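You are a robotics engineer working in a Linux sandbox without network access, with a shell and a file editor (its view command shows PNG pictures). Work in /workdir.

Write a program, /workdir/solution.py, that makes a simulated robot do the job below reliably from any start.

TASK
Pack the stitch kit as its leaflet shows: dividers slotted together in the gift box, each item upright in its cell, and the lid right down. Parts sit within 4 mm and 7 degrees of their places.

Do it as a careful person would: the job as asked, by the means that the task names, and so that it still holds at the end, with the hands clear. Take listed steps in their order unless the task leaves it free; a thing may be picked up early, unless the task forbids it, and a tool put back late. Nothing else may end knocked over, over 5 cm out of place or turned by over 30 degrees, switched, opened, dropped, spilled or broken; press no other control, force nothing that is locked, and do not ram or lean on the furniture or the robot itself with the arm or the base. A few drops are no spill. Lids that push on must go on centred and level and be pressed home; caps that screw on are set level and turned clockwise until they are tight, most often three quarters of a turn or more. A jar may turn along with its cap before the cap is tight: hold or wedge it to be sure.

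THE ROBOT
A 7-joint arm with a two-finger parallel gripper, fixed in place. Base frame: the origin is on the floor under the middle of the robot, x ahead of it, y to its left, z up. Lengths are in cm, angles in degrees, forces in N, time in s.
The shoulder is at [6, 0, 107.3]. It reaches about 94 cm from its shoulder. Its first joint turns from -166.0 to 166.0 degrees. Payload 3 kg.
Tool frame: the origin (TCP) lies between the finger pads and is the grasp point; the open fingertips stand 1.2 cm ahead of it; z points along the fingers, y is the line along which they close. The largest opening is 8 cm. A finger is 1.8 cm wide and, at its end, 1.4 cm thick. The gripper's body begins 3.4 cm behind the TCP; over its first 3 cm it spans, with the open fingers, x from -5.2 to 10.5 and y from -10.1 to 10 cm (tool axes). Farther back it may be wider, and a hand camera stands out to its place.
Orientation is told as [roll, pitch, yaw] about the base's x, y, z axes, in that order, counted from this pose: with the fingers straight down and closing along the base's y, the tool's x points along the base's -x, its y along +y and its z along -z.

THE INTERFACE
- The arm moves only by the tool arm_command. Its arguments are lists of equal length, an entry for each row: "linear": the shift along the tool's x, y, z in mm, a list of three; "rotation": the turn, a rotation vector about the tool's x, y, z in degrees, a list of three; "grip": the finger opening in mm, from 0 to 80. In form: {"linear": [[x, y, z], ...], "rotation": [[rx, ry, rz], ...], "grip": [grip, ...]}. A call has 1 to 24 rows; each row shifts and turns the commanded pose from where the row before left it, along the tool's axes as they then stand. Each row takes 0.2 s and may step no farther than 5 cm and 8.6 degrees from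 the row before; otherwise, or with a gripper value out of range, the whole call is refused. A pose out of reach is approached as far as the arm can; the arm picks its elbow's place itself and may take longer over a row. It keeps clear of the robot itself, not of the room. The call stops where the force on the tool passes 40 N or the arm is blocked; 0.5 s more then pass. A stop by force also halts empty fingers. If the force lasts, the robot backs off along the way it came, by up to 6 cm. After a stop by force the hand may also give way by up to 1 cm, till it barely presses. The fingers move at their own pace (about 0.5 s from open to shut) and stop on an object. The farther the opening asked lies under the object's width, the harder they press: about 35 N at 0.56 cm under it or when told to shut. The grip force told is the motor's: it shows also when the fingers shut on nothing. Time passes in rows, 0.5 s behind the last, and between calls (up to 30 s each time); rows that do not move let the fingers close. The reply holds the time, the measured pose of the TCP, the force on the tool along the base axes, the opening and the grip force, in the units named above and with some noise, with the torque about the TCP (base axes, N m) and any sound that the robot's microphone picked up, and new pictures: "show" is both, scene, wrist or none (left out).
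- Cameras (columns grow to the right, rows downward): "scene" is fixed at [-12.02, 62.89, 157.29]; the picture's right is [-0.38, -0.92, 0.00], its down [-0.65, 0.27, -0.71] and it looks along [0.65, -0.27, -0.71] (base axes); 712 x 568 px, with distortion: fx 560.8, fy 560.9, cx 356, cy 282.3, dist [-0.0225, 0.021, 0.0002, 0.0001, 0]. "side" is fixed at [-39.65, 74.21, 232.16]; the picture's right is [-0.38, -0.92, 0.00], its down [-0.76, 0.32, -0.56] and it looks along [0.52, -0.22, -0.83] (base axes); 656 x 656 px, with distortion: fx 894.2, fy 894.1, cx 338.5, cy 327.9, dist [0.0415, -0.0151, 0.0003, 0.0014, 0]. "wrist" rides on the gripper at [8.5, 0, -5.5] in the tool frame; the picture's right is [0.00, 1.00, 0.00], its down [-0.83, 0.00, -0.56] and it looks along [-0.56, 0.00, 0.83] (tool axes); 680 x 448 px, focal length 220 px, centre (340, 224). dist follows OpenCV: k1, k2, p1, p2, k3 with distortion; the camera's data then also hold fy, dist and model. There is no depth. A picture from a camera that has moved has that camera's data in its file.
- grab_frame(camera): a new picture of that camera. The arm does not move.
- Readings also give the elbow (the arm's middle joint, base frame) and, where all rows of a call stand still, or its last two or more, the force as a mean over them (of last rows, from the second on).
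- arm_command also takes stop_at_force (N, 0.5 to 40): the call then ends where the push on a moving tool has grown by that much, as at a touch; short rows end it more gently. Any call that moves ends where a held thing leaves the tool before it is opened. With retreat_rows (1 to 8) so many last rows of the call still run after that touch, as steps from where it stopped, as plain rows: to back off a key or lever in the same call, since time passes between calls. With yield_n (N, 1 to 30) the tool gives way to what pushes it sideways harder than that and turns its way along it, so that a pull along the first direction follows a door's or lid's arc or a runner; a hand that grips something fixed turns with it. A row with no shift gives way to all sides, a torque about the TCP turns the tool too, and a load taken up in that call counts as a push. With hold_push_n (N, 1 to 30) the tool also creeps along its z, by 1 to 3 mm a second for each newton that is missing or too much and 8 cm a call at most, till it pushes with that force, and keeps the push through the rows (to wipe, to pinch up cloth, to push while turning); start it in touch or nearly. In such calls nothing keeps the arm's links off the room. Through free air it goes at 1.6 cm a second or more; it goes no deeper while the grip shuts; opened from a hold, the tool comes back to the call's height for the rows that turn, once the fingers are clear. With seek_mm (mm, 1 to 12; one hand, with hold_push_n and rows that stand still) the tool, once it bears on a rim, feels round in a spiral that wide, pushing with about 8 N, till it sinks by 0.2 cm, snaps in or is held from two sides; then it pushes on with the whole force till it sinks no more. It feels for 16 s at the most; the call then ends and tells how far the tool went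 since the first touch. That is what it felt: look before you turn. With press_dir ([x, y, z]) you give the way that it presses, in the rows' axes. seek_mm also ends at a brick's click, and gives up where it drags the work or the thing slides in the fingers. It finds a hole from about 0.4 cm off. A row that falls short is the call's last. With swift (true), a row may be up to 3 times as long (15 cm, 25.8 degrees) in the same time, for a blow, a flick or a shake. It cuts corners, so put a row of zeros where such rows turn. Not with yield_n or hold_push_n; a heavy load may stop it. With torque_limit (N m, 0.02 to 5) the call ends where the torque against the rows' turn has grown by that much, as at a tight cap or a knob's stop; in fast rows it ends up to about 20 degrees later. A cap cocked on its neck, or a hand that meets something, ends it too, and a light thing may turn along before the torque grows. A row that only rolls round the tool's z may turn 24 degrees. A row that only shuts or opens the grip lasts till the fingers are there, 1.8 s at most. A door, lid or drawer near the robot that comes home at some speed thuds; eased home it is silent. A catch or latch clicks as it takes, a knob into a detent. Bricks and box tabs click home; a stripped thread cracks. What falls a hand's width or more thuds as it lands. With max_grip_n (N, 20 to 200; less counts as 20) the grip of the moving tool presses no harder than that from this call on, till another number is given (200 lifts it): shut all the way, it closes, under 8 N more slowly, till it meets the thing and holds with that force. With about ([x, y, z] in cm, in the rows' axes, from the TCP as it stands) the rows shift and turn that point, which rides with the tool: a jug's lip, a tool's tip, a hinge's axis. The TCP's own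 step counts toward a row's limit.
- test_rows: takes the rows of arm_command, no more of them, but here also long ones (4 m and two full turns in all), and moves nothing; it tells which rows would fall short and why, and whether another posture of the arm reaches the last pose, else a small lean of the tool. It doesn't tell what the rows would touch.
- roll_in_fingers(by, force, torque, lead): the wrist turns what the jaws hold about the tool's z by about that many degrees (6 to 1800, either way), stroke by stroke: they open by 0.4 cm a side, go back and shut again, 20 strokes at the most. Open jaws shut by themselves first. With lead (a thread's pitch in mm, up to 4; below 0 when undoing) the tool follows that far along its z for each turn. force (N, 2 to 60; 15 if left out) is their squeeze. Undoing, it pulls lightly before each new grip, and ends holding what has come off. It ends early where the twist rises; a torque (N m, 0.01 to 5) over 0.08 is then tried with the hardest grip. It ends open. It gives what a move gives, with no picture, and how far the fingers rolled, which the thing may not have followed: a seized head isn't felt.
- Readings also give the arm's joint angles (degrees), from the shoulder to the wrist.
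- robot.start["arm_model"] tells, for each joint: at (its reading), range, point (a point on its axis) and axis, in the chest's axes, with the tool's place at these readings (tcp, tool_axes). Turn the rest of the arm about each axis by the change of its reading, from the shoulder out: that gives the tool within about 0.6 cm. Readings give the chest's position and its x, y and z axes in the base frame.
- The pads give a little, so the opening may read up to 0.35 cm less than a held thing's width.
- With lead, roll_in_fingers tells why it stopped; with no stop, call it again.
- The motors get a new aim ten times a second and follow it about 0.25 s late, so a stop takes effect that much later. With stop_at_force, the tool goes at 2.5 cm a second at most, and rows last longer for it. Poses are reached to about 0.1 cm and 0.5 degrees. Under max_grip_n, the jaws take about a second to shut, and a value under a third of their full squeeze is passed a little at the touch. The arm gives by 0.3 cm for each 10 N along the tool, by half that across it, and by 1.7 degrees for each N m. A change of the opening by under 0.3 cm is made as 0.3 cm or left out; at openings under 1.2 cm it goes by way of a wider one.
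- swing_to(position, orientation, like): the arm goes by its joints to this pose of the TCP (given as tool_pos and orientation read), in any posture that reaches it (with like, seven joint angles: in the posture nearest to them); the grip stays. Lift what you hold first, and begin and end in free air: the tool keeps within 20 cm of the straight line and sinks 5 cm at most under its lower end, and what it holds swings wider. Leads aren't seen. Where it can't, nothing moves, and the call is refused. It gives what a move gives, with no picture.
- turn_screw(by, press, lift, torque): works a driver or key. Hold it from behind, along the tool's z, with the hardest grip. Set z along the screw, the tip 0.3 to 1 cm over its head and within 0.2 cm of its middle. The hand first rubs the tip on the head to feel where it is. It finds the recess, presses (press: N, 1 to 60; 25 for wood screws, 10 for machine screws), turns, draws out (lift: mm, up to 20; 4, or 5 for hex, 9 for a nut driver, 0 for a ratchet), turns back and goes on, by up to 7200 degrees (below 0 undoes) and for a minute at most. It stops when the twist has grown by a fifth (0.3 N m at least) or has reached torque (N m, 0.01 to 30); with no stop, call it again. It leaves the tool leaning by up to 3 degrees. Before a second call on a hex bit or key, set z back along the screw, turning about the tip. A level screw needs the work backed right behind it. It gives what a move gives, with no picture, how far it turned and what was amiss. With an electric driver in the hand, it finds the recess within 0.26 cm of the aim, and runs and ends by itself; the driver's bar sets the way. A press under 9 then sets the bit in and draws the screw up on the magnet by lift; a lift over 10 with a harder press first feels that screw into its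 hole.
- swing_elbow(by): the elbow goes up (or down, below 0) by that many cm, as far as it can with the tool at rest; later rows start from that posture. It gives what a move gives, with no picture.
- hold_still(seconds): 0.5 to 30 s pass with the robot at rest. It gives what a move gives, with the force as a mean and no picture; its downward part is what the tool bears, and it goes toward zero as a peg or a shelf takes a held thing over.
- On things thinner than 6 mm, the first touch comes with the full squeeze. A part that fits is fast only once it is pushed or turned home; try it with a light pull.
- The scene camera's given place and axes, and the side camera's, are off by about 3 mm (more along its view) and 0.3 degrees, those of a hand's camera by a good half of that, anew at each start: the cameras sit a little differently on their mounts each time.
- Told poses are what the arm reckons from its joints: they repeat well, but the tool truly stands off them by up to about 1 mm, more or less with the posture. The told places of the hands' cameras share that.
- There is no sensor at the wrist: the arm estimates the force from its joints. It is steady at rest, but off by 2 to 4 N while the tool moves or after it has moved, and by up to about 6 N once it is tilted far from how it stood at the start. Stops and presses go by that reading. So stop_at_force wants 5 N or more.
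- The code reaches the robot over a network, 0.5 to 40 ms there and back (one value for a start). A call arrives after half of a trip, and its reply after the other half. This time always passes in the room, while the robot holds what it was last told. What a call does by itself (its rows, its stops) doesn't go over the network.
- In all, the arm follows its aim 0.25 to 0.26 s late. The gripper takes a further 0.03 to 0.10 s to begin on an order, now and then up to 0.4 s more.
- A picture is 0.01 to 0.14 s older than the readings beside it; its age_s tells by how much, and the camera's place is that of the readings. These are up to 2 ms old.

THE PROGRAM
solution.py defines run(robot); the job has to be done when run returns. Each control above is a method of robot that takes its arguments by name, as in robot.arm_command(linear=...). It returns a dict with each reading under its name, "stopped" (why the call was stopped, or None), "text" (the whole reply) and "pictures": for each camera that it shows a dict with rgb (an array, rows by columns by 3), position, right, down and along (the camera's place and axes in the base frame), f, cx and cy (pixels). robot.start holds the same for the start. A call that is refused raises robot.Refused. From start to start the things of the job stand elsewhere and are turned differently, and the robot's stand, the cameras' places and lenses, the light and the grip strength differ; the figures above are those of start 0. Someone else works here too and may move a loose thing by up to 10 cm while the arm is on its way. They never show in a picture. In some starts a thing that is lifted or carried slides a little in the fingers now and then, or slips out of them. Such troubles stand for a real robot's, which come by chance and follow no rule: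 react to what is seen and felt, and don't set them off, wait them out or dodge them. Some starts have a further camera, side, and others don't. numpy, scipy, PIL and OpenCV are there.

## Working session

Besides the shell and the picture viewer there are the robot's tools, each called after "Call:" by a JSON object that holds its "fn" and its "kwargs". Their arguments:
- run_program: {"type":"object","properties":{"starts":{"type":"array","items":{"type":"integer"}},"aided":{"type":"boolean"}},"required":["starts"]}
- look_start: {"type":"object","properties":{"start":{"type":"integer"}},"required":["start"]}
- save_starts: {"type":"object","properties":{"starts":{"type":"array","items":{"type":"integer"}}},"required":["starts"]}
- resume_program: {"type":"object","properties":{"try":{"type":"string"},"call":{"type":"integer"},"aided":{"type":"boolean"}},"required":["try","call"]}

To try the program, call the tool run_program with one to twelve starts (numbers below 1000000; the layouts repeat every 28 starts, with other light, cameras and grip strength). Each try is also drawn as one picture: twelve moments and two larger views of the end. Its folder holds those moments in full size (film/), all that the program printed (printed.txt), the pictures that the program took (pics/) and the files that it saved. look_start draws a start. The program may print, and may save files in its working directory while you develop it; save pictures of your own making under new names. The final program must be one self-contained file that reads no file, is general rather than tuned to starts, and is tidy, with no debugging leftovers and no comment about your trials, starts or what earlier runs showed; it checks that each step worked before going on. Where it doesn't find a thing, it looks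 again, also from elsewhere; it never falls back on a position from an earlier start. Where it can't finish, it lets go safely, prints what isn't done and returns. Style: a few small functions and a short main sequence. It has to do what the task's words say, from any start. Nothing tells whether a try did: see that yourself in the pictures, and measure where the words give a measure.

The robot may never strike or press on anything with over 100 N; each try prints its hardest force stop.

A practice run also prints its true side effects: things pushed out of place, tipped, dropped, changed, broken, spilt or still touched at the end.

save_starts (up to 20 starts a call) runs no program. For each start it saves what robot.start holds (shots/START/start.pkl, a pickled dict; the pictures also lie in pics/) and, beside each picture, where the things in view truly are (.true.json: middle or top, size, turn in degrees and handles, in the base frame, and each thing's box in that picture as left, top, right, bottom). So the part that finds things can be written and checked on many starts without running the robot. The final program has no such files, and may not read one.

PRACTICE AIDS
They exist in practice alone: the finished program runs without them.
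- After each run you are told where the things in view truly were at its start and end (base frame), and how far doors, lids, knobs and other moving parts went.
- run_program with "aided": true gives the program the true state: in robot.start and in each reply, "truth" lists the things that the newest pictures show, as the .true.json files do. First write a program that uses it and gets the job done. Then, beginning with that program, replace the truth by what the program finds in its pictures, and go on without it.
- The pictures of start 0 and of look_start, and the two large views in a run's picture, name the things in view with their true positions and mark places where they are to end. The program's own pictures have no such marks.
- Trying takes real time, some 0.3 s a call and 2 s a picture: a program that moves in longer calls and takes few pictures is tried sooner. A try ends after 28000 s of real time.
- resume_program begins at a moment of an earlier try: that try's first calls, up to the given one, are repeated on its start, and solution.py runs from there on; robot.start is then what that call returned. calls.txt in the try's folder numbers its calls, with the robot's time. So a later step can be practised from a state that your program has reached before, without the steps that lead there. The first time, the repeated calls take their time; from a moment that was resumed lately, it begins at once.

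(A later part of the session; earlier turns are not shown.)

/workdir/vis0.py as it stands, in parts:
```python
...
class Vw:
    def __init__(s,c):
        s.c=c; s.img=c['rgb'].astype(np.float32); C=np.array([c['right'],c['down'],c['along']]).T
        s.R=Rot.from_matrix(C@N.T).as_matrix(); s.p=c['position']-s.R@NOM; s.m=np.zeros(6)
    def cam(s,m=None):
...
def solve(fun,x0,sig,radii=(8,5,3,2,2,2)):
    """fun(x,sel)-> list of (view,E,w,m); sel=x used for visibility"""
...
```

View /workdir/v/a.png

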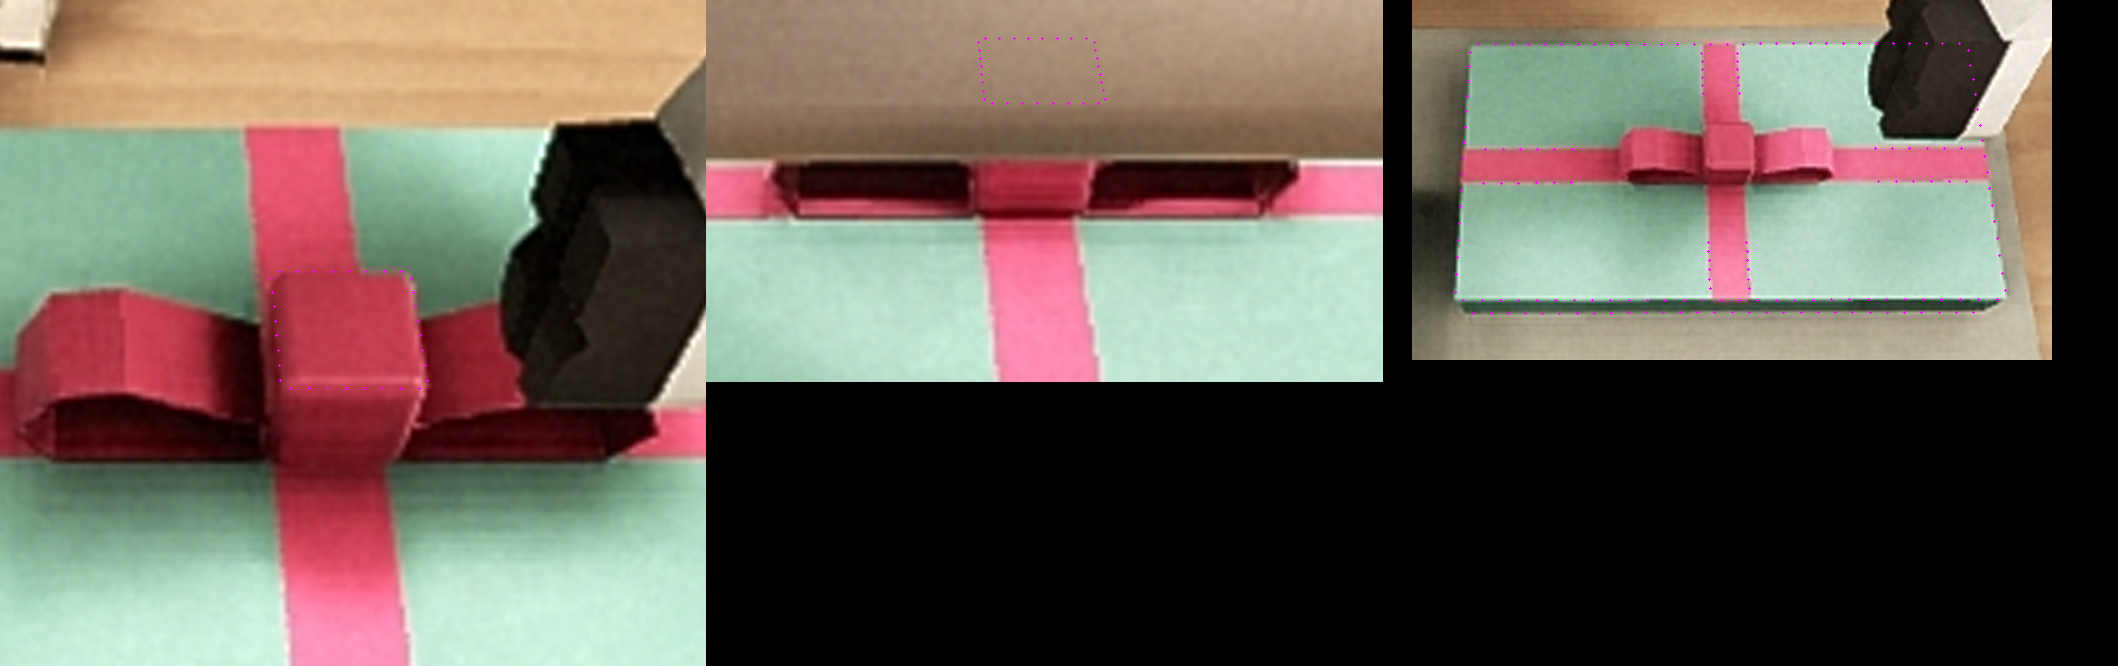

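```bash
mkdir -p /workdir/src; cd /workdir; cat > src/10_geom.py <<'EOF'
"""Pack the stitch kit: dividers into the gift box, each item into its cell, then the lid.

Lengths are in cm and angles in degrees. A pose is a 4 x 4 matrix in the base frame.
Things are found by their colours and measured by fitting their edges in the wrist camera.
"""
import itertools

import cv2
import numpy as np
from numpy.linalg import inv, norm
from scipy.spatial.transform import Rotation

X, Y, Z = np.eye(3)


# ---------------------------------------------------------------- geometry

def shift(x=0.0, y=0.0, z=0.0):
    pose = np.eye(4)
    pose[:3, 3] = x, y, z
    return pose


def turn(axis, angle=1.0):
    """A turn about the origin by the rotation vector axis * angle."""
    pose = np.eye(4)
    pose[:3, :3] = Rotation.from_rotvec(np.multiply(axis, angle), degrees=True).as_matrix()
    return pose


def spot(pose):
    return pose[..., :3, 3]


def apply(pose, points):
    return points @ np.swapaxes(pose[..., :3, :3], -1, -2) + pose[..., None, :3, 3]


def local(pose, point):
    """A point of the base frame in the frame of the pose."""
    return (point - spot(pose)) @ pose[:3, :3]


def unit(vector):
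    return vector / (norm(vector, axis=-1, keepdims=True) + 1e-12)


def heading(vector):
    return np.degrees(np.arctan2(vector[1], vector[0]))


def angle_between(a, b):
    return np.degrees(np.arccos(np.clip(unit(a) @ unit(b), -1, 1)))


def swing(a, b):
    """The shortest turn that takes direction a to direction b."""
    axis = np.cross(a, b)
    return turn(unit(axis) if norm(axis) > 1e-9 else X, angle_between(a, b))


def rotation_vector(pose):
    return Rotation.from_matrix(pose[:3, :3]).as_rotvec(degrees=True)


def corners(x, y, z):
    return np.array(list(itertools.product(x, y, z)), float)
EOF
cat > src/30_view.py <<'EOF'


# ---------------------------------------------------------------- pictures and edge fitting

class View:
    """One picture, with the place of its camera and the pixels that the hand hides."""

    def __init__(self, picture, camera=None):
        self.rgb = np.asarray(picture["rgb"], np.float32)
        self.camera = told_camera(picture) if camera is None else camera
        self.eye = spot(self.camera)
        self.focal = np.array([picture["f"], picture.get("fy", picture["f"])])
        self.centre = np.array([picture["cx"], picture["cy"]]) - 0.5
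        self.radial = picture.get("dist", (0, 0))[:2]
        self.clear = np.zeros(self.rgb.shape[:2], np.float32)
        self.clear[2:-2, 2:-2] = 1

    def project(self, points):
        ahead = local(self.camera, points)
        flat = ahead[..., :2] / np.maximum(ahead[..., 2:], 0.01)
        square = np.minimum((flat ** 2).sum(-1, keepdims=True), 1)
        return flat * (1 + square * (self.radial[0] + square * self.radial[1])) * self.focal + self.centre

    def hide(self, points, margin=3):
        """Leave out the part of the picture that a convex thing covers."""
        hull = cv2.convexHull(np.clip(self.project(points), -5000, 5000).round().astype(np.int32))
        cv2.fillConvexPoly(self.clear, hull, 0)
        cv2.polylines(self.clear, [hull], True, 0, 2 * margin)


def told_camera(picture):
    camera = shift(*picture["position"])
    axes = np.transpose([picture["right"], picture["down"], picture["along"]])
    camera[:3, :3] = Rotation.from_matrix(axes).as_matrix()
    return camera


def sample(image, pixels):
    """Bilinear values of an image at pixel places; zero outside it."""
    flat = np.clip(pixels, -9, 9999).reshape(-1, 1, 2).astype(np.float32)
    parts = [cv2.remap(image, flat[i:i + 30000], None, cv2.INTER_LINEAR) for i in range(0, len(flat), 30000)]
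    return np.concatenate(parts).reshape(pixels.shape[:-1] + image.shape[2:])


def match_edges(view, pose, edges, tint, radius):
    """For each edge sample: the offset to the picture's edge, its weight, and whether it is in view.

    The last result holds the offset's derivatives by a shift and a turn in the part's own axes.
    """
    def at(points):
        return view.project(apply(pose, points))

    points = edges[:, 0]
    pixels = at(points)
    along = unit(at(points + 0.01 * edges[:, 1]) - pixels)
    across = along[:, ::-1] * [-1, 1]
    steps = np.arange(-radius - 1, radius + 1.01, 0.25)
    ray = pixels[:, None] + steps[:, None] * across[:, None]
    profile = sum(sample(view.rgb, ray + k * along[:, None]) for k in (-1, 0, 1)) / 3
    rise, steps = profile[:, 8:] - profile[:, :-8], steps[4:-4]
    if tint is None:
        strength = norm(rise, axis=2)
    else:
        side = np.sign(((at(points + 0.01 * edges[:, 2]) - pixels) * across).sum(1))[:, None]
        strength = np.where(side == 0, np.abs(rise @ tint), np.maximum(-side * (rise @ tint), 0))
    inner = strength[:, 1:-1]
    peaks = np.where((inner >= strength[:, :-2]) & (inner >= strength[:, 2:]), inner, 0)
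    best = np.argmax(np.sqrt(peaks) * np.exp(-0.5 * (steps[1:-1] / radius) ** 2), axis=1)
    peak = peaks[np.arange(len(best)), best]
    crest = np.maximum(strength - 0.7 * peak[:, None], 0) * (np.abs(steps - steps[best + 1, None]) < 1.6)
    offset = crest @ steps / (crest.sum(1) + 1e-9)
    seen = sample(view.clear, pixels) > 0.99
    slope = np.transpose([((at(points + 0.001 * axis) - pixels) * across).sum(1) / 0.001 for axis in np.eye(3)])
    weight = np.minimum(peak / 18, 1) ** 2 * seen
    return offset, weight, seen, np.hstack([slope, np.radians(np.cross(points, slope))])


def fit(views, part, pose, slack, radii=(8, 6, 4, 3, 2, 2)):
    """Refine a pose till the part's edges lie on the pictures'.

    slack tells how far it may plausibly shift and turn along its own axes.
    Returns the pose and the share of the edges in view that were found.
    """
    stiffness, moved = 1 / np.square(slack), np.zeros(6)
    for radius in radii:
        found = [match_edges(view, pose, part.edges(local(pose, view.eye)), part.tint, radius) for view in views]
        offset, weight, seen, slope = (np.concatenate(column) for column in zip(*found))
        step = np.zeros(6)
        for scale in (1.0, 0.5, 0.3, 0.3):
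            trust = slope.T * weight / (1 + ((offset - slope @ step) / (scale * radius)) ** 2)
            step = np.linalg.solve(trust @ slope + np.diag(stiffness), trust @ offset - stiffness * moved)
        moved += step
        pose = pose @ shift(*step[:3]) @ turn(step[3:])
    agreement = weight * np.exp(-0.5 * (offset - slope @ step) ** 2)
    return pose, agreement.sum() / max(seen.sum(), 20)
EOF
cat > src/20_parts.py <<'EOF'


# ---------------------------------------------------------------- the parts and their shapes

def line(start, end, outward=(0, 0, 0), spacing=0.4):
    """Samples of an edge: rows of point, direction and the side on which the part ends."""
    start, end = np.array(start, float), np.array(end, float)
    count = max(3, int(norm(end - start) / spacing))
    points = start + np.outer((np.arange(count) + 0.5) / count, end - start)
    return np.stack(np.broadcast_arrays(points, unit(end - start), outward), axis=1)


def plate_outline(polygon, half, eye):
    """The outline, as seen from eye, of a clockwise x-z polygon that is 2 * half thick along y."""
    ring = np.insert(np.array(polygon, float), 1, 0, axis=1)
    normals = unit(np.cross(np.roll(ring, -1, 0) - ring, Y))
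    facing = ((eye - ring) * normals).sum(1) > 0
    edges = []
    for i, (start, end) in enumerate(zip(ring, np.roll(ring, -1, 0))):
        edges += [line(start + s * half * Y, end + s * half * Y, normals[i] + s * Y)
                  for s in (-1, 1) if (s * eye[1] > half) != facing[i]]
        if facing[i] != facing[i - 1]:
            edges.append(line(start - 0.7 * half * Y, start + 0.7 * half * Y, normals[i] + normals[i - 1]))
    return np.concatenate(edges)


class Pads:
    """The black finger pads in the tool frame; the wrist camera is calibrated on them."""
    tint = np.ones(3) / 3

    def __init__(self, opening):
        self.half = opening / 2

    def edges(self, _eye):
        back, front, top, tip = -0.82, 0.89, -0.54, 0.94
        runs = [((back, 0.25, top), (back, 0.8, top)), ((front, 0.3, tip), (front, 0.75, tip)),
                ((-0.65, 0.79, top), (0.65, 0.79, top)), ((front, 0.915, -0.4), (front, 0.905, 0.8))]
        return np.concatenate([line(*((np.array(run) + self.half * Y) * (1, s, 1)), spacing=0.1)
                               for run in runs for s in (-1, 1)])


class Box:
    """Origin in the middle of the rim; x runs along it and y away from the wall with the sticker."""
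    name = "gift box"
    tint = np.array([-1.0, 1.0, 0.0])
    outer, inner, height, depth = (10.9, 5.65), (10.6, 5.35), 4.6, 4.3

    def edges(self, eye):
        edges = []
        for k, side in itertools.product((0, 1), (-1, 1)):
            out, along = side * (X, Y)[k], (Y, X)[k]
            behind_wall = eye @ out > self.inner[k] + 0.15
            size, away = (self.inner, -out) if behind_wall else (self.outer, out)
            middle, run = size[k] * out, size[1 - k] * along
            edges.append(line(middle - run, middle + run, away + Z))
        return np.concatenate(edges)


class Lid:
    """Origin in the middle of its top, under the knot of the bow."""
    name = "lid"
    tint = np.array([-1.0, 1.0, 0.0])
    outer, height, knot = (11.35, 6.1), 1.9, (1.0, 1.08, 1.68)

    def edges(self, eye):
        edges = []
        for k, side in itertools.product((0, 1), (-1, 1)):
            out, along = side * (X, Y)[k], (Y, X)[k]
            middle, run = self.outer[k] * out, self.outer[1 - k] * along
            if eye @ out < self.outer[k]:
                edges.append(line(middle - run, middle + run, out + Z))
            edges += [line(0.5 * middle + s * 0.8 * along, middle + s * 0.8 * along, -s * along, 0.25)
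                      for s in (-1, 1)]
        return np.concatenate(edges)


class Divider:
    """Origin in its middle, x along it; slots are open at the top (mouth 1) or the bottom (-1)."""
    tint = np.array([1.0, 0.0, -1.0])
    half_height, half_thickness = 1.5, 0.15

    def __init__(self, name, half_length, slots, mouth):
        self.name, self.half_length, self.slots, self.mouth = name, half_length, slots, mouth
        notch = [(-0.35, 1.5), (-0.19, 1.2), (-0.19, 0), (0.19, 0), (0.19, 1.2), (0.35, 1.5)]
        slotted = [(-half_length, 1.3), (0.15 - half_length, 1.5), *((s + x, z) for s in slots for x, z in notch),
                   (half_length - 0.15, 1.5), (half_length, 1.3)]
        self.polygon = mouth * np.array([*slotted, (half_length, -1.5), (-half_length, -1.5)])

    def edges(self, eye):
        return plate_outline(self.polygon, self.half_thickness, eye)


class Item:
    """A round item about its z axis: a profile of (radius, height) from top to bottom, and band colours."""
    tint = None

    def __init__(self, name, profile, colours):
        self.name, self.colours = name, colours
        self.profile = np.array(profile, float)
        self.radius, self.half_height = self.profile.max(0)
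        self.normals = unit(np.diff(self.profile, axis=0)[:, ::-1] * (-1, 1))

    def ring(self, radius, height, count):
        angles = np.arange(count) * 2 * np.pi / count
        radial = np.transpose([np.cos(angles), np.sin(angles), 0 * angles])
        return radius * radial + height * Z, radial

    def edges(self, eye):
        edges = []
        for i in range(1, len(self.colours)):
            points, radial = self.ring(*self.profile[i], int(8 + 20 * self.profile[i, 0]))
            above, below = (((eye - points) * (r * radial + z * Z)).sum(1) > 0 for r, z in self.normals[i - 1:i + 1])
            shown = above | below if self.colours[i - 1] != self.colours[i] else above != below
            edges.append(np.stack([points, np.cross(Z, radial), 0 * points], axis=1)[shown])
        for (upper, lower), (r, z) in zip(zip(self.profile, self.profile[1:]), self.normals):
            cosine = (r * upper[0] + z * (upper[1] - eye[2])) / (r * norm(eye[:2]) + 1e-9)
            if abs(cosine) < 1 and upper[1] - lower[1] > 0.4:
                for side in (-1, 1):
                    angle = np.arctan2(eye[1], eye[0]) + side * np.arccos(cosine)
                    radial = np.array([np.cos(angle), np.sin(angle), 0])
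                    edges.append(line(upper[0] * radial + upper[1] * Z, lower[0] * radial + lower[1] * Z, spacing=0.25))
        return np.concatenate(edges)


def spool(colour):
    top = [(0, 1.9), (0.28, 1.9), (0.95, 1.9), (1.4, 1.9), (1.38, 1.62)]
    end = ["black", colour, "cream", "cream"]
    return Item(colour + " spool", top + [(r, -z) for r, z in top[::-1]], end + [colour] + end[::-1])


BOX, LID = Box(), Lid()
LONG = Divider("long divider", 10.5, (-6.45, -2.15, 2.15, 6.45), 1)
SHORT = Divider("short divider", 5.25, (0.0,), -1)
POT = Item("bead pot", [(0, 1.85), (1.5, 1.85), (1.5, 1.0), (1.45, -1.85), (0, -1.85)],
           ["white", "white", "pink", "pink"])
THIMBLE = Item("thimble", [(0, 1.1), (0.5, 1.1), (0.78, 0.6), (0.92, -1.1), (0, -1.1)], ["brass"] * 4)
TAPE = Item("tape measure", [(0, 0.85), (0.71, 0.85), (1.72, 0.82), (1.72, -0.82), (0, -0.85)],
            ["white", "orange", "orange", "orange"])
PIN_TIN = Item("pin tin", [(0, 0.85), (1.65, 0.83), (1.65, -0.85), (0, -0.85)], ["steel"] * 3)
WHITE_TIN = Item("white tin", [(0, 0.85), (1.17, 0.85), (1.65, 0.83), (1.65, -0.85), (0, -0.85)],
                 ["yellow", "white", "white", "white"])
SPOOLS = {colour: spool(colour) for colour in ("red", "yellow", "green", "blue", "purple", "black")}
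EOF
cat > src/50_arm.py <<'EOF'


# ---------------------------------------------------------------- the arm

SHOULDER = np.array([6.0, 0.0, 107.3])
DOWN = turn(Y, 180)
CAMERA_MOUNT = shift(8.5, 0, -5.5) @ turn(Y, -34.22) @ turn(Z, 90)
FINGER_PARTS = [corners((-0.9, 0.9), (0, 1.4), (-0.55, 1.0)),
                np.vstack([corners((-0.9, 0.9), (0.8, 1.4), [-0.55]), corners((-1.05, 1.05), (1.0, 2.65), [-2.3])]),
                corners((-1.05, 1.05), (0, 2.65), (-3.5, -2.3))]
PALM = corners((-2, 2), (-10.2, 10.2), (-5, -3.4))


def hand_pose(point, yaw, lean=(0, 0, 0)):
    """The tool pointing down with the camera looking along yaw, then leant by a rotation vector."""
    return shift(*point) @ turn(lean) @ turn(Z, yaw) @ DOWN


def yaw_and_lean(pose):
    """The inverse of hand_pose, with the yaw in the range over which the wrist turns."""
    lean = swing(-Z, pose[:3, 2])
    middle = heading(spot(pose) - SHOULDER) + 45
    yaw = heading((inv(lean) @ pose @ DOWN)[:3, 0])
    return (yaw - middle + 180) % 360 - 180 + middle, rotation_vector(lean)


def path_between(start, goal, step):
    """Poses from start to goal, near enough to each other for one row each."""
    a, b = (np.hstack([spot(pose), *yaw_and_lean(pose)]) for pose in (start, goal))
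    count = int(max(norm((b - a)[:3]) / step, (abs(b[3] - a[3]) + norm((b - a)[4:])) / 8.2)) + 1
    return [hand_pose(p[:3], p[3], p[4:]) for p in np.linspace(a, b, count + 1)[1:]]


class Arm:
    """Moves the tool to poses in the base frame and takes calibrated wrist pictures."""

    def __init__(self, robot):
        self.robot, self.grip, self.mount, self.bias = robot, 8.0, CAMERA_MOUNT, np.zeros(3)
        self.read(robot.start)
        self.aim = self.pose
        self.bias = spot(self.pose - told_camera(robot.start["pictures"]["wrist"]) @ inv(CAMERA_MOUNT))

    def read(self, reply):
        self.reply, self.width = reply, reply["gripper_width"]
        self.pose = shift(*reply["tool_pos"]) @ DOWN
        self.pose[:3, :3] = Rotation.from_euler("xyz", reply["orientation"], degrees=True).as_matrix() @ DOWN[:3, :3]

    def move(self, *goals, grip=None, step=4.5, rest=0, **options):
        """Go through the goals; returns whether the last was reached without a stop."""
        self.grip = self.grip if grip is None else float(np.clip(grip, 0, 8))
        poses = [self.aim]
        for goal in goals:
            poses += path_between(poses[-1], goal, step)
        rows = [inv(a) @ b for a, b in zip(poses, poses[1:])] + [np.eye(4)] * rest
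        show = options.pop("show", "none")
        for first in range(0, len(rows), 24):
            chunk = rows[first:first + 24]
            self.read(self.robot.arm_command(
                linear=[(10 * spot(row)).tolist() for row in chunk],
                rotation=[rotation_vector(row).tolist() for row in chunk], grip=[10 * self.grip] * len(chunk),
                show=show if first + 24 >= len(rows) else "none", **options))
            if self.reply["stopped"] or any(key.startswith("out of reach") for key in self.reply):
                self.aim = self.pose
                return False
        self.aim = poses[-1]
        return True

    def set_grip(self, opening):
        self.move(grip=opening, rest=3)

    def trim(self, goal, **options):
        """Go to a goal nearby, making up for what the tool stands off its aim."""
        self.aim = self.pose
        return self.move(goal, step=1.0, rest=2, **options)

    def look(self, *goals, **options):
        """Go through the goals, come to rest and take a wrist picture."""
        self.move(*goals, rest=2, show="wrist", **options)
        if "wrist" not in (self.reply.get("pictures") or {}):
            self.move(rest=1, show="wrist")
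        picture = self.reply["pictures"]["wrist"]
        self.pose = shift(*self.bias) @ told_camera(picture) @ inv(CAMERA_MOUNT)
        view = View(picture, self.pose @ self.mount)
        view.hide(apply(self.pose, PALM))
        for part, side in itertools.product(FINGER_PARTS, (-1, 1)):
            view.hide(apply(self.pose, (part + self.width / 2 * Y) * (1, side, 1)))
        return view

    def calibrate(self):
        """Find how the camera sits on the hand from where the open pads show; needs a bright background."""
        self.move(grip=8, rest=3, show="wrist")
        view = View(self.reply["pictures"]["wrist"], CAMERA_MOUNT)
        seen_at, quality = fit([view], Pads(self.width), np.eye(4), (0.3, 0.3, 0.3, 0.1, 0.1, 0.15), (12, 9, 6, 4, 3, 2, 2))
        self.mount = inv(seen_at) @ CAMERA_MOUNT
        return quality
EOF
cat > dev_tail.py <<'EOF'


import pickle as _pk, builtins as _bi
_notes=[]
def note(*a):
    _notes.append(f"[{len(_L.log)-1}] "+" ".join(np.array2string(x,precision=2,suppress_small=True) if isinstance(x,np.ndarray) else f"{x:.2f}" if isinstance(x,(float,np.floating)) else str(x) for x in a))
class _Log:
    def __init__(s,robot):
        s._r=robot; s.start=robot.start; s.Refused=robot.Refused; s.log=[]; s._add('start',{},robot.start)
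    def _add(s,n,k,r):
        d={a:b for a,b in r.items() if a!='pictures'}
        d['pictures']={c:{a:b for a,b in p.items() if a!='rgb'} for c,p in (r.get('pictures') or {}).items()}
        s.log.append((n,k,d))
        if r.get('stopped'): _notes.append(f"[{len(s.log)-1}] STOP {r['stopped']} F={r.get('ft_force')} z={r.get('tool_pos')}")
        for a,b in r.items():
            if a.startswith('out of reach') or 'sound' in a or 'heard' in a: _notes.append(f"[{len(s.log)-1}] {a}: {b}")
    def __getattr__(s,n):
        def f(**k):
            r=getattr(s._r,n)(**k); s._add(n,k,r); return r
        return f
def pv(T): return np.r_[T[:3,3],rotation_vector(T)]
_run=run
def run(robot):
    global _L
    _L=_Log(robot)
    try: _run(_L)
    finally:
        _pk.dump(_L.log,open('log.pkl','wb')); open('notes.txt','w').write("\n".join(_notes)+"\n")
EOF
cat > exp1.py <<'EOF'


def run(robot):
    arm=Arm(robot); T=robot.start['truth']
    def tp(t): return shift(*t['centre'])@turn(Z,t['yaw'])
    box=tp(T[0])@shift(z=2.3)
    H=lambda frame,p,yaw,lean=(0,0,0): frame@hand_pose(p,yaw,lean)
    arm.move(H(box,(0,-2,20),90),H(box,(0,-2,8),90)); note('cal',arm.calibrate(),pv(inv(CAMERA_MOUNT)@arm.mount))
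    v=arm.look(); box,q=fit([v],BOX,box,(1,1,.5,.01,.01,3)); note('box',pv(box),q)
    # touch the floor
    arm.move(H(box,(0,0,-2.3),90),grip=0)
    arm.move(H(box,(0,0,-4),90),step=.1,stop_at_force=8); note('floor touch',local(box,spot(arm.pose)),arm.reply['ft_force'])
    arm.move(H(box,(0,0,-3.0),90),rest=2)
    for z in np.arange(-3.05,-3.6,-.1):
        arm.move(H(box,(0,0,z),90),rest=3); note(z,local(box,spot(arm.pose)),arm.reply['ft_force'])
    arm.move(H(box,(0,0,6),90))
    def divider(part,guess,at,target,yaw):
        v=arm.look(H(guess,(at,-3,9),90) if part is LONG else H(guess,(at,0,9),0),grip=8)
        d,q=fit([v],part,guess,(1,1,.1,.01,.01,3)); note(part.name,pv(inv(guess)@d),q)
        g=H(d,(at,0,1.3),0)
        arm.move(shift(z=6)@g,grip=1.3); arm.move(shift(z=2)@g,rest=2); arm.trim(g); arm.set_grip(0); note('w',arm.width,pv(inv(g)@arm.pose))
        held=inv(arm.pose)@d
        arm.move(shift(z=7)@g,step=2)
        v=arm.look(target(box)@shift(z=5.2)@inv(held)); 
        d,q=fit([v],part,arm.pose@held,(.3,.03,.3,.1,2,.1)); note('held',pv(inv(arm.pose@held)@d),q); held=inv(arm.pose)@d
        b,q=fit([v],BOX,box,(1,1,.3,.01,.01,3)); note('box',pv(inv(box)@b),q)
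        arm.trim(target(b)@shift(z=4.5)@inv(held)); note('pre',pv(inv(target(b))@arm.pose@held))
        ok=arm.move(target(b)@shift(z=.1)@inv(held),step=.3,rest=2,stop_at_force=8); note('down',ok,pv(inv(target(b))@arm.pose@held),arm.reply['ft_force'])
        arm.set_grip(1.5); arm.move(shift(z=4)@arm.aim,step=1.5)
        v=arm.look(shift(z=4)@arm.aim); d,q=fit([v],part,target(b),(.3,.3,.3,2,2,2),(3,2,2)); note('placed',pv(inv(target(b))@d),q)
    divider(LONG,tp(T[1]),0,lambda b:b@shift(z=-2.8),0)
    for t,u in zip(T[2:6],(-2.15,2.15,-6.45,6.45)):
        divider(SHORT,tp(t),-2.6,lambda b:b@shift(u,0,-2.8)@turn(Z,90),0)
    arm.look(H(box,(0,3,10),90,(-15,0,0)),grip=8)
EOF
cat src/10_geom.py src/20_parts.py src/30_view.py src/50_arm.py exp1.py dev_tail.py > solution.py; python3 -c "import solution"
```

```text
(no output)
```

Call:
{"fn": "run_program", "kwargs": {"starts": [20], "aided": true}}

```text
start 20: the program ran to its end; ended at 109 s after 74 calls; force stops 0; side effects: none; picture: runs/007_start20/film.png
truly, at the start (base frame, cm): teal gift box middle [56.2, 35.0, 77.2], turned -45.0 degrees; long divider middle [46.7, 25.4, 76.4], turned -45.0 degrees; short divider middle [62.2, 16.3, 76.4], turned 45.0 degrees; short divider middle [65.9, 12.6, 76.4], turned 45.0 degrees; short divider middle [69.6, 8.9, 76.4], turned 45.0 degrees; short divider middle [73.3, 5.2, 76.4], turned 45.0 degrees; red thread spool middle [29.9, 63.9, 76.8], turned -131.0 degrees; yellow thread spool middle [41.3, 47.5, 76.8], turned 12.0 degrees; green thread spool middle [40.5, 61.2, 76.8], turned -109.0 degrees; blue thread spool middle [40.1, 25.9, 76.8], turned -122.0 degrees; purple thread spool middle [34.5, 34.8, 76.8], turned 63.0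 degrees; black thread spool middle [26.1, 57.2, 76.8], turned -80.0 degrees; pink bead pot middle [43.9, 66.8, 76.7], turned -44.0 degrees; brass thimble middle [49.6, 29.8, 76.0], turned 60.0 degrees; orange tape measure middle [21.9, 46.7, 75.7], turned 87.0 degrees; silver pin tin middle [46.9, 59.7, 75.7], turned 52.0 degrees
truly, at the end (base frame, cm): teal gift box middle [62.2, 35.0, 77.2], turned -46.0 degrees; long divider middle [55.7, 37.7, 78.4], turned -45.0 degrees; short divider middle [59.5, 36.4, 77.6], turned 3.0 degrees; short divider middle [60.6, 36.4, 77.5], turned 26.0 degrees; short divider middle [53.2, 38.0, 79.9], turned 30.0 degrees; short divider middle [61.9, 31.3, 79.5], turned 40.0 degrees; red thread spool middle [29.9, 63.9, 76.8], turned -131.0 degrees; yellow thread spool middle [41.3, 47.5, 76.8], turned 12.0 degrees; green thread spool middle [40.5, 61.2, 76.8], turned -109.0 degrees; blue thread spool middle [40.1, 26.0, 76.8], turned -122.0 degrees; purple thread spool middle [34.5, 34.8, 76.8], turned 63.0 degrees; black thread spool middle [26.1, 57.2, 76.8], turned -80.0 degrees; pink bead pot middle [43.9, 66.8, 76.7], turned -44.0 degrees; brass thimble middle [49.6, 29.8, 76.0], turned 60.0 degrees; orange tape measure middle [21.9, 46.7, 75.7], turned 87.0 degrees; silver pin tin middle [46.9, 59.8, 75.7], turned 52.0 degrees
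```

```bash
cd /workdir; cat $(ls -d runs/*_start20 | tail -1)/notes.txt
```

```text
[2] cal 0.97 [-0.12  0.06 -0.18  0.    0.    0.03]
[3] box [ 56.28  34.95  79.45   0.    -0.   -45.01] 0.89
[5] STOP stopped in row 12: the force on the tool changed by as much as was asked; the commanded pose now lies on the row's line, as far along as the tool got F=[-0.7, -1.0, 1.9] z=[56.26, 34.91, 76.52]
[5] floor touch [ 0.02 -0.04 -2.93] [-0.7, -1.0, 1.9]
[7] -3.05 [ 0.03 -0.04 -2.93] [-0.8, -0.9, 3.7]
[8] -3.15 [ 0.02 -0.04 -2.93] [-1.7, -1.7, 5.9]
[9] -3.25 [ 0.03 -0.04 -2.93] [-2.6, -2.2, 8.2]
[10] -3.35 [ 0.02 -0.03 -2.93] [-3.5, -2.8, 10.3]
[11] -3.45 [ 0.02 -0.03 -2.94] [-4.2, -3.5, 12.4]
[12] -3.55 [ 0.02 -0.03 -2.94] [-4.9, -3.8, 14.5]
[14] long divider [ 0.    0.16 -0.06  0.   -0.    0.06] 0.67
[18] w 0.23 [-0.04 -0.06  0.01  0.1   0.1   0.06]
[20] held [-0.08 -0.05 -0.01  0.    0.24 -0.03] 0.75
[20] box [ 0.04  0.4  -0.21 -0.   -0.   -0.33] 0.04
[21] pre [-0.02 -0.01  4.53 -0.1  -0.16 -0.13]
[22] STOP stopped in row 4: the force on the tool changed by as much as was asked; the commanded pose now lies on the row's line, as far along as the tool got F=[1.5, 1.0, 1.1] z=[56.7, 35.14, 82.12]
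[22] down False [ 0.01  0.05  4.38  0.2  -0.06  0.07] [1.5, 1.0, 1.1]
[25] placed [-0.19  0.06  0.18 -2.57  1.11  0.02] 0.65
[26] short divider [ 0.16 -0.11 -0.02  0.    0.   -0.17] 0.74
[30] w 0.23 [-0.06  0.02 -0.02  0.1   0.2  -0.27]
[32] held [-0.1   0.01  0.08 -0.    0.28 -0.  ] 0.91
[32] box [ 0.01 -0.1   0.01  0.    0.   -0.02] 0.01
[33] pre [ 0.07  0.03  4.56 -0.2  -0.12 -0.34]
[34] STOP stopped in row 4: the force on the tool changed by as much as was asked; the commanded pose now lies on the row's line, as far along as the tool got F=[-0.1, -0.6, 1.0] z=[53.0, 34.75, 82.26]
[34] down False [ 0.1   0.    4.38 -0.2  -0.12 -0.34] [-0.1, -0.6, 1.0]
[37] placed [-0.02 -0.06 -0.02  0.04  0.05  0.2 ] 0.02
[38] short divider [ 0.14 -0.07 -0.02 -0.    0.   -0.23] 0.76
[42] w 0.23 [-0.04  0.06  0.04  0.2   0.1  -0.23]
[44] held [-0.1   0.04  0.1  -0.01  0.16 -0.02] 0.87
[44] box [ 0.58  0.82  0.01  0.    0.   -1.82] 0.10
[45] pre [ 0.05 -0.02  4.51 -0.11  0.16  0.08]
[46] STOP stopped in row 3: the force on the tool changed by as much as was asked; the commanded pose now lies on the row's line, as far along as the tool got F=[-0.5, 0.3, 0.7] z=[56.96, 31.93, 82.24]
[46] down False [ 0.05  0.01  4.42 -0.11  0.16  0.08] [-0.5, 0.3, 0.7]
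[49] placed [ 0.14 -0.09  0.07 -0.53 -0.14  0.38] 0.09
[50] short divider [ 0.17 -0.03 -0.   -0.    0.   -0.2 ] 0.72
[54] w 0.23 [ 0.04  0.    0.04  0.2  -0.   -0.  ]
[56] held [-0.1   0.01  0.03 -0.01  0.09  0.01] 0.76
[56] box [ 0.42  0.22 -0.04 -0.    0.   -0.9 ] 0.00
[57] pre [ 0.07  0.    4.62  0.19 -0.51  0.01]
[58] STOP stopped in row 3: the force on the tool changed by as much as was asked; the commanded pose now lies on the row's line, as far along as the tool got F=[-2.3, -1.9, 4.4] z=[50.46, 37.7, 82.42]
[58] down False [ 0.07 -0.01  4.61  0.19 -0.51  0.01] [-2.3, -1.9, 4.4]
[61] placed [-0.06  0.02 -0.02 -0.36  0.09 -1.75] 0.13
[62] short divider [ 0.16  0.01 -0.03  0.    0.   -0.13] 0.78
[66] w 0.23 [ 0.01 -0.02 -0.03 -0.3   0.1  -0.13]
[68] held [-0.02 -0.01 -0.02 -0.    0.12  0.01] 0.91
[68] box [ 0.05  0.05 -0.15  0.   -0.   -2.59] 0.06
[69] pre [ 0.02  0.01  4.52 -0.    0.12  0.08]
[70] STOP stopped in row 2: the force on the tool changed by as much as was asked; the commanded pose now lies on the row's line, as far along as the tool got F=[-1.7, -1.4, 4.7] z=[58.79, 28.45, 82.28]
[70] down False [ 0.01  0.01  4.43 -0.    0.12  0.08] [-1.7, -1.4, 4.7]
[73] placed [-0.31  0.21 -0.08 -1.36  0.39 -4.02] 0.32
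```

```bash
cd /workdir && ls && wc -l src/*.py exp1.py dev_tail.py && cat src/10_geom.py src/20_parts.py
```

```text
arm0.py
dev_tail.py
devlog.py
exp1.py
geo.py
m1.pkl
m1.py
m2.pkl
m2.py
m3.py
m4.py
m5.py
mont.py
pics
runs
shots
solution.py
src
start0
v
vis0.py
   67 src/10_geom.py
  142 src/20_parts.py
   95 src/30_view.py
   95 src/50_arm.py
   34 exp1.py
   28 dev_tail.py
  461 total
"""Pack the stitch kit: dividers into the gift box, each item into its cell, then the lid.

Lengths are in cm and angles in degrees. A pose is a 4 x 4 matrix in the base frame.
Things are found by their colours and measured by fitting their edges in the wrist camera.
"""
import itertools

import cv2
import numpy as np
from numpy.linalg import inv, norm
from scipy.spatial.transform import Rotation

X, Y, Z = np.eye(3)


# ---------------------------------------------------------------- geometry

def shift(x=0.0, y=0.0, z=0.0):
    pose = np.eye(4)
    pose[:3, 3] = x, y, z
    return pose


def turn(axis, angle=1.0):
    """A turn about the origin by the rotation vector axis * angle."""
    pose = np.eye(4)
    pose[:3, :3] = Rotation.from_rotvec(np.multiply(axis, angle), degrees=True).as_matrix()
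    return pose


def spot(pose):
    return pose[..., :3, 3]


def apply(pose, points):
    return points @ np.swapaxes(pose[..., :3, :3], -1, -2) + pose[..., None, :3, 3]


def local(pose, point):
    """A point of the base frame in the frame of the pose."""
    return (point - spot(pose)) @ pose[:3, :3]


def unit(vector):
    return vector / (norm(vector, axis=-1, keepdims=True) + 1e-12)


def heading(vector):
    return np.degrees(np.arctan2(vector[1], vector[0]))


def angle_between(a, b):
    return np.degrees(np.arccos(np.clip(unit(a) @ unit(b), -1, 1)))


def swing(a, b):
    """The shortest turn that takes direction a to direction b."""
    axis = np.cross(a, b)
    return turn(unit(axis) if norm(axis) > 1e-9 else X, angle_between(a, b))


def rotation_vector(pose):
    return Rotation.from_matrix(pose[:3, :3]).as_rotvec(degrees=True)


def corners(x, y, z):
    return np.array(list(itertools.product(x, y, z)), float)


# ---------------------------------------------------------------- the parts and their shapes

def line(start, end, outward=(0, 0, 0), spacing=0.4):
    """Samples of an edge: rows of point, direction and the side on which the part ends."""
    start, end = np.array(start, float), np.array(end, float)
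    count = max(3, int(norm(end - start) / spacing))
    points = start + np.outer((np.arange(count) + 0.5) / count, end - start)
    return np.stack(np.broadcast_arrays(points, unit(end - start), outward), axis=1)


def plate_outline(polygon, half, eye):
    """The outline, as seen from eye, of a clockwise x-z polygon that is 2 * half thick along y."""
    ring = np.insert(np.array(polygon, float), 1, 0, axis=1)
    normals = unit(np.cross(np.roll(ring, -1, 0) - ring, Y))
    facing = ((eye - ring) * normals).sum(1) > 0
    edges = []
    for i, (start, end) in enumerate(zip(ring, np.roll(ring, -1, 0))):
        edges += [line(start + s * half * Y, end + s * half * Y, normals[i] + s * Y)
                  for s in (-1, 1) if (s * eye[1] > half) != facing[i]]
        if facing[i] != facing[i - 1]:
            edges.append(line(start - 0.7 * half * Y, start + 0.7 * half * Y, normals[i] + normals[i - 1]))
    return np.concatenate(edges)


class Pads:
    """The black finger pads in the tool frame; the wrist camera is calibrated on them."""
    tint = np.ones(3) / 3

    def __init__(self, opening):
        self.half = opening / 2

    def edges(self, _eye):
        back, front, top, tip = -0.82, 0.89, -0.54, 0.94
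        runs = [((back, 0.25, top), (back, 0.8, top)), ((front, 0.3, tip), (front, 0.75, tip)),
                ((-0.65, 0.79, top), (0.65, 0.79, top)), ((front, 0.915, -0.4), (front, 0.905, 0.8))]
        return np.concatenate([line(*((np.array(run) + self.half * Y) * (1, s, 1)), spacing=0.1)
                               for run in runs for s in (-1, 1)])


class Box:
    """Origin in the middle of the rim; x runs along it and y away from the wall with the sticker."""
    name = "gift box"
    tint = np.array([-1.0, 1.0, 0.0])
    outer, inner, height, depth = (10.9, 5.65), (10.6, 5.35), 4.6, 4.3

    def edges(self, eye):
        edges = []
        for k, side in itertools.product((0, 1), (-1, 1)):
            out, along = side * (X, Y)[k], (Y, X)[k]
            behind_wall = eye @ out > self.inner[k] + 0.15
            size, away = (self.inner, -out) if behind_wall else (self.outer, out)
            middle, run = size[k] * out, size[1 - k] * along
            edges.append(line(middle - run, middle + run, away + Z))
        return np.concatenate(edges)


class Lid:
    """Origin in the middle of its top, under the knot of the bow."""
    name = "lid"
    tint = np.array([-1.0, 1.0, 0.0])
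    outer, height, knot = (11.35, 6.1), 1.9, (1.0, 1.08, 1.68)

    def edges(self, eye):
        edges = []
        for k, side in itertools.product((0, 1), (-1, 1)):
            out, along = side * (X, Y)[k], (Y, X)[k]
            middle, run = self.outer[k] * out, self.outer[1 - k] * along
            if eye @ out < self.outer[k]:
                edges.append(line(middle - run, middle + run, out + Z))
            edges += [line(0.5 * middle + s * 0.8 * along, middle + s * 0.8 * along, -s * along, 0.25)
                      for s in (-1, 1)]
        return np.concatenate(edges)


class Divider:
    """Origin in its middle, x along it; slots are open at the top (mouth 1) or the bottom (-1)."""
    tint = np.array([1.0, 0.0, -1.0])
    half_height, half_thickness = 1.5, 0.15

    def __init__(self, name, half_length, slots, mouth):
        self.name, self.half_length, self.slots, self.mouth = name, half_length, slots, mouth
        notch = [(-0.35, 1.5), (-0.19, 1.2), (-0.19, 0), (0.19, 0), (0.19, 1.2), (0.35, 1.5)]
        slotted = [(-half_length, 1.3), (0.15 - half_length, 1.5), *((s + x, z) for s in slots for x, z in notch),
                   (half_length - 0.15, 1.5), (half_length, 1.3)]
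        self.polygon = mouth * np.array([*slotted, (half_length, -1.5), (-half_length, -1.5)])

    def edges(self, eye):
        return plate_outline(self.polygon, self.half_thickness, eye)


class Item:
    """A round item about its z axis: a profile of (radius, height) from top to bottom, and band colours."""
    tint = None

    def __init__(self, name, profile, colours):
        self.name, self.colours = name, colours
        self.profile = np.array(profile, float)
        self.radius, self.half_height = self.profile.max(0)
        self.normals = unit(np.diff(self.profile, axis=0)[:, ::-1] * (-1, 1))

    def ring(self, radius, height, count):
        angles = np.arange(count) * 2 * np.pi / count
        radial = np.transpose([np.cos(angles), np.sin(angles), 0 * angles])
        return radius * radial + height * Z, radial

    def edges(self, eye):
        edges = []
        for i in range(1, len(self.colours)):
            points, radial = self.ring(*self.profile[i], int(8 + 20 * self.profile[i, 0]))
            above, below = (((eye - points) * (r * radial + z * Z)).sum(1) > 0 for r, z in self.normals[i - 1:i + 1])
            shown = above | below if self.colours[i - 1] != self.colours[i] else above != below
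            edges.append(np.stack([points, np.cross(Z, radial), 0 * points], axis=1)[shown])
        for (upper, lower), (r, z) in zip(zip(self.profile, self.profile[1:]), self.normals):
            cosine = (r * upper[0] + z * (upper[1] - eye[2])) / (r * norm(eye[:2]) + 1e-9)
            if abs(cosine) < 1 and upper[1] - lower[1] > 0.4:
                for side in (-1, 1):
                    angle = np.arctan2(eye[1], eye[0]) + side * np.arccos(cosine)
                    radial = np.array([np.cos(angle), np.sin(angle), 0])
                    edges.append(line(upper[0] * radial + upper[1] * Z, lower[0] * radial + lower[1] * Z, spacing=0.25))
        return np.concatenate(edges)


def spool(colour):
    top = [(0, 1.9), (0.28, 1.9), (0.95, 1.9), (1.4, 1.9), (1.38, 1.62)]
    end = ["black", colour, "cream", "cream"]
    return Item(colour + " spool", top + [(r, -z) for r, z in top[::-1]], end + [colour] + end[::-1])


BOX, LID = Box(), Lid()
LONG = Divider("long divider", 10.5, (-6.45, -2.15, 2.15, 6.45), 1)
SHORT = Divider("short divider", 5.25, (0.0,), -1)
POT = Item("bead pot", [(0, 1.85), (1.5, 1.85), (1.5, 1.0), (1.45, -1.85), (0, -1.85)],
           ["white", "white", "pink", "pink"])
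THIMBLE = Item("thimble", [(0, 1.1), (0.5, 1.1), (0.78, 0.6), (0.92, -1.1), (0, -1.1)], ["brass"] * 4)
TAPE = Item("tape measure", [(0, 0.85), (0.71, 0.85), (1.72, 0.82), (1.72, -0.82), (0, -0.85)],
            ["white", "orange", "orange", "orange"])
PIN_TIN = Item("pin tin", [(0, 0.85), (1.65, 0.83), (1.65, -0.85), (0, -0.85)], ["steel"] * 3)
WHITE_TIN = Item("white tin", [(0, 0.85), (1.17, 0.85), (1.65, 0.83), (1.65, -0.85), (0, -0.85)],
                 ["yellow", "white", "white", "white"])
SPOOLS = {colour: spool(colour) for colour in ("red", "yellow", "green", "blue", "purple", "black")}
```

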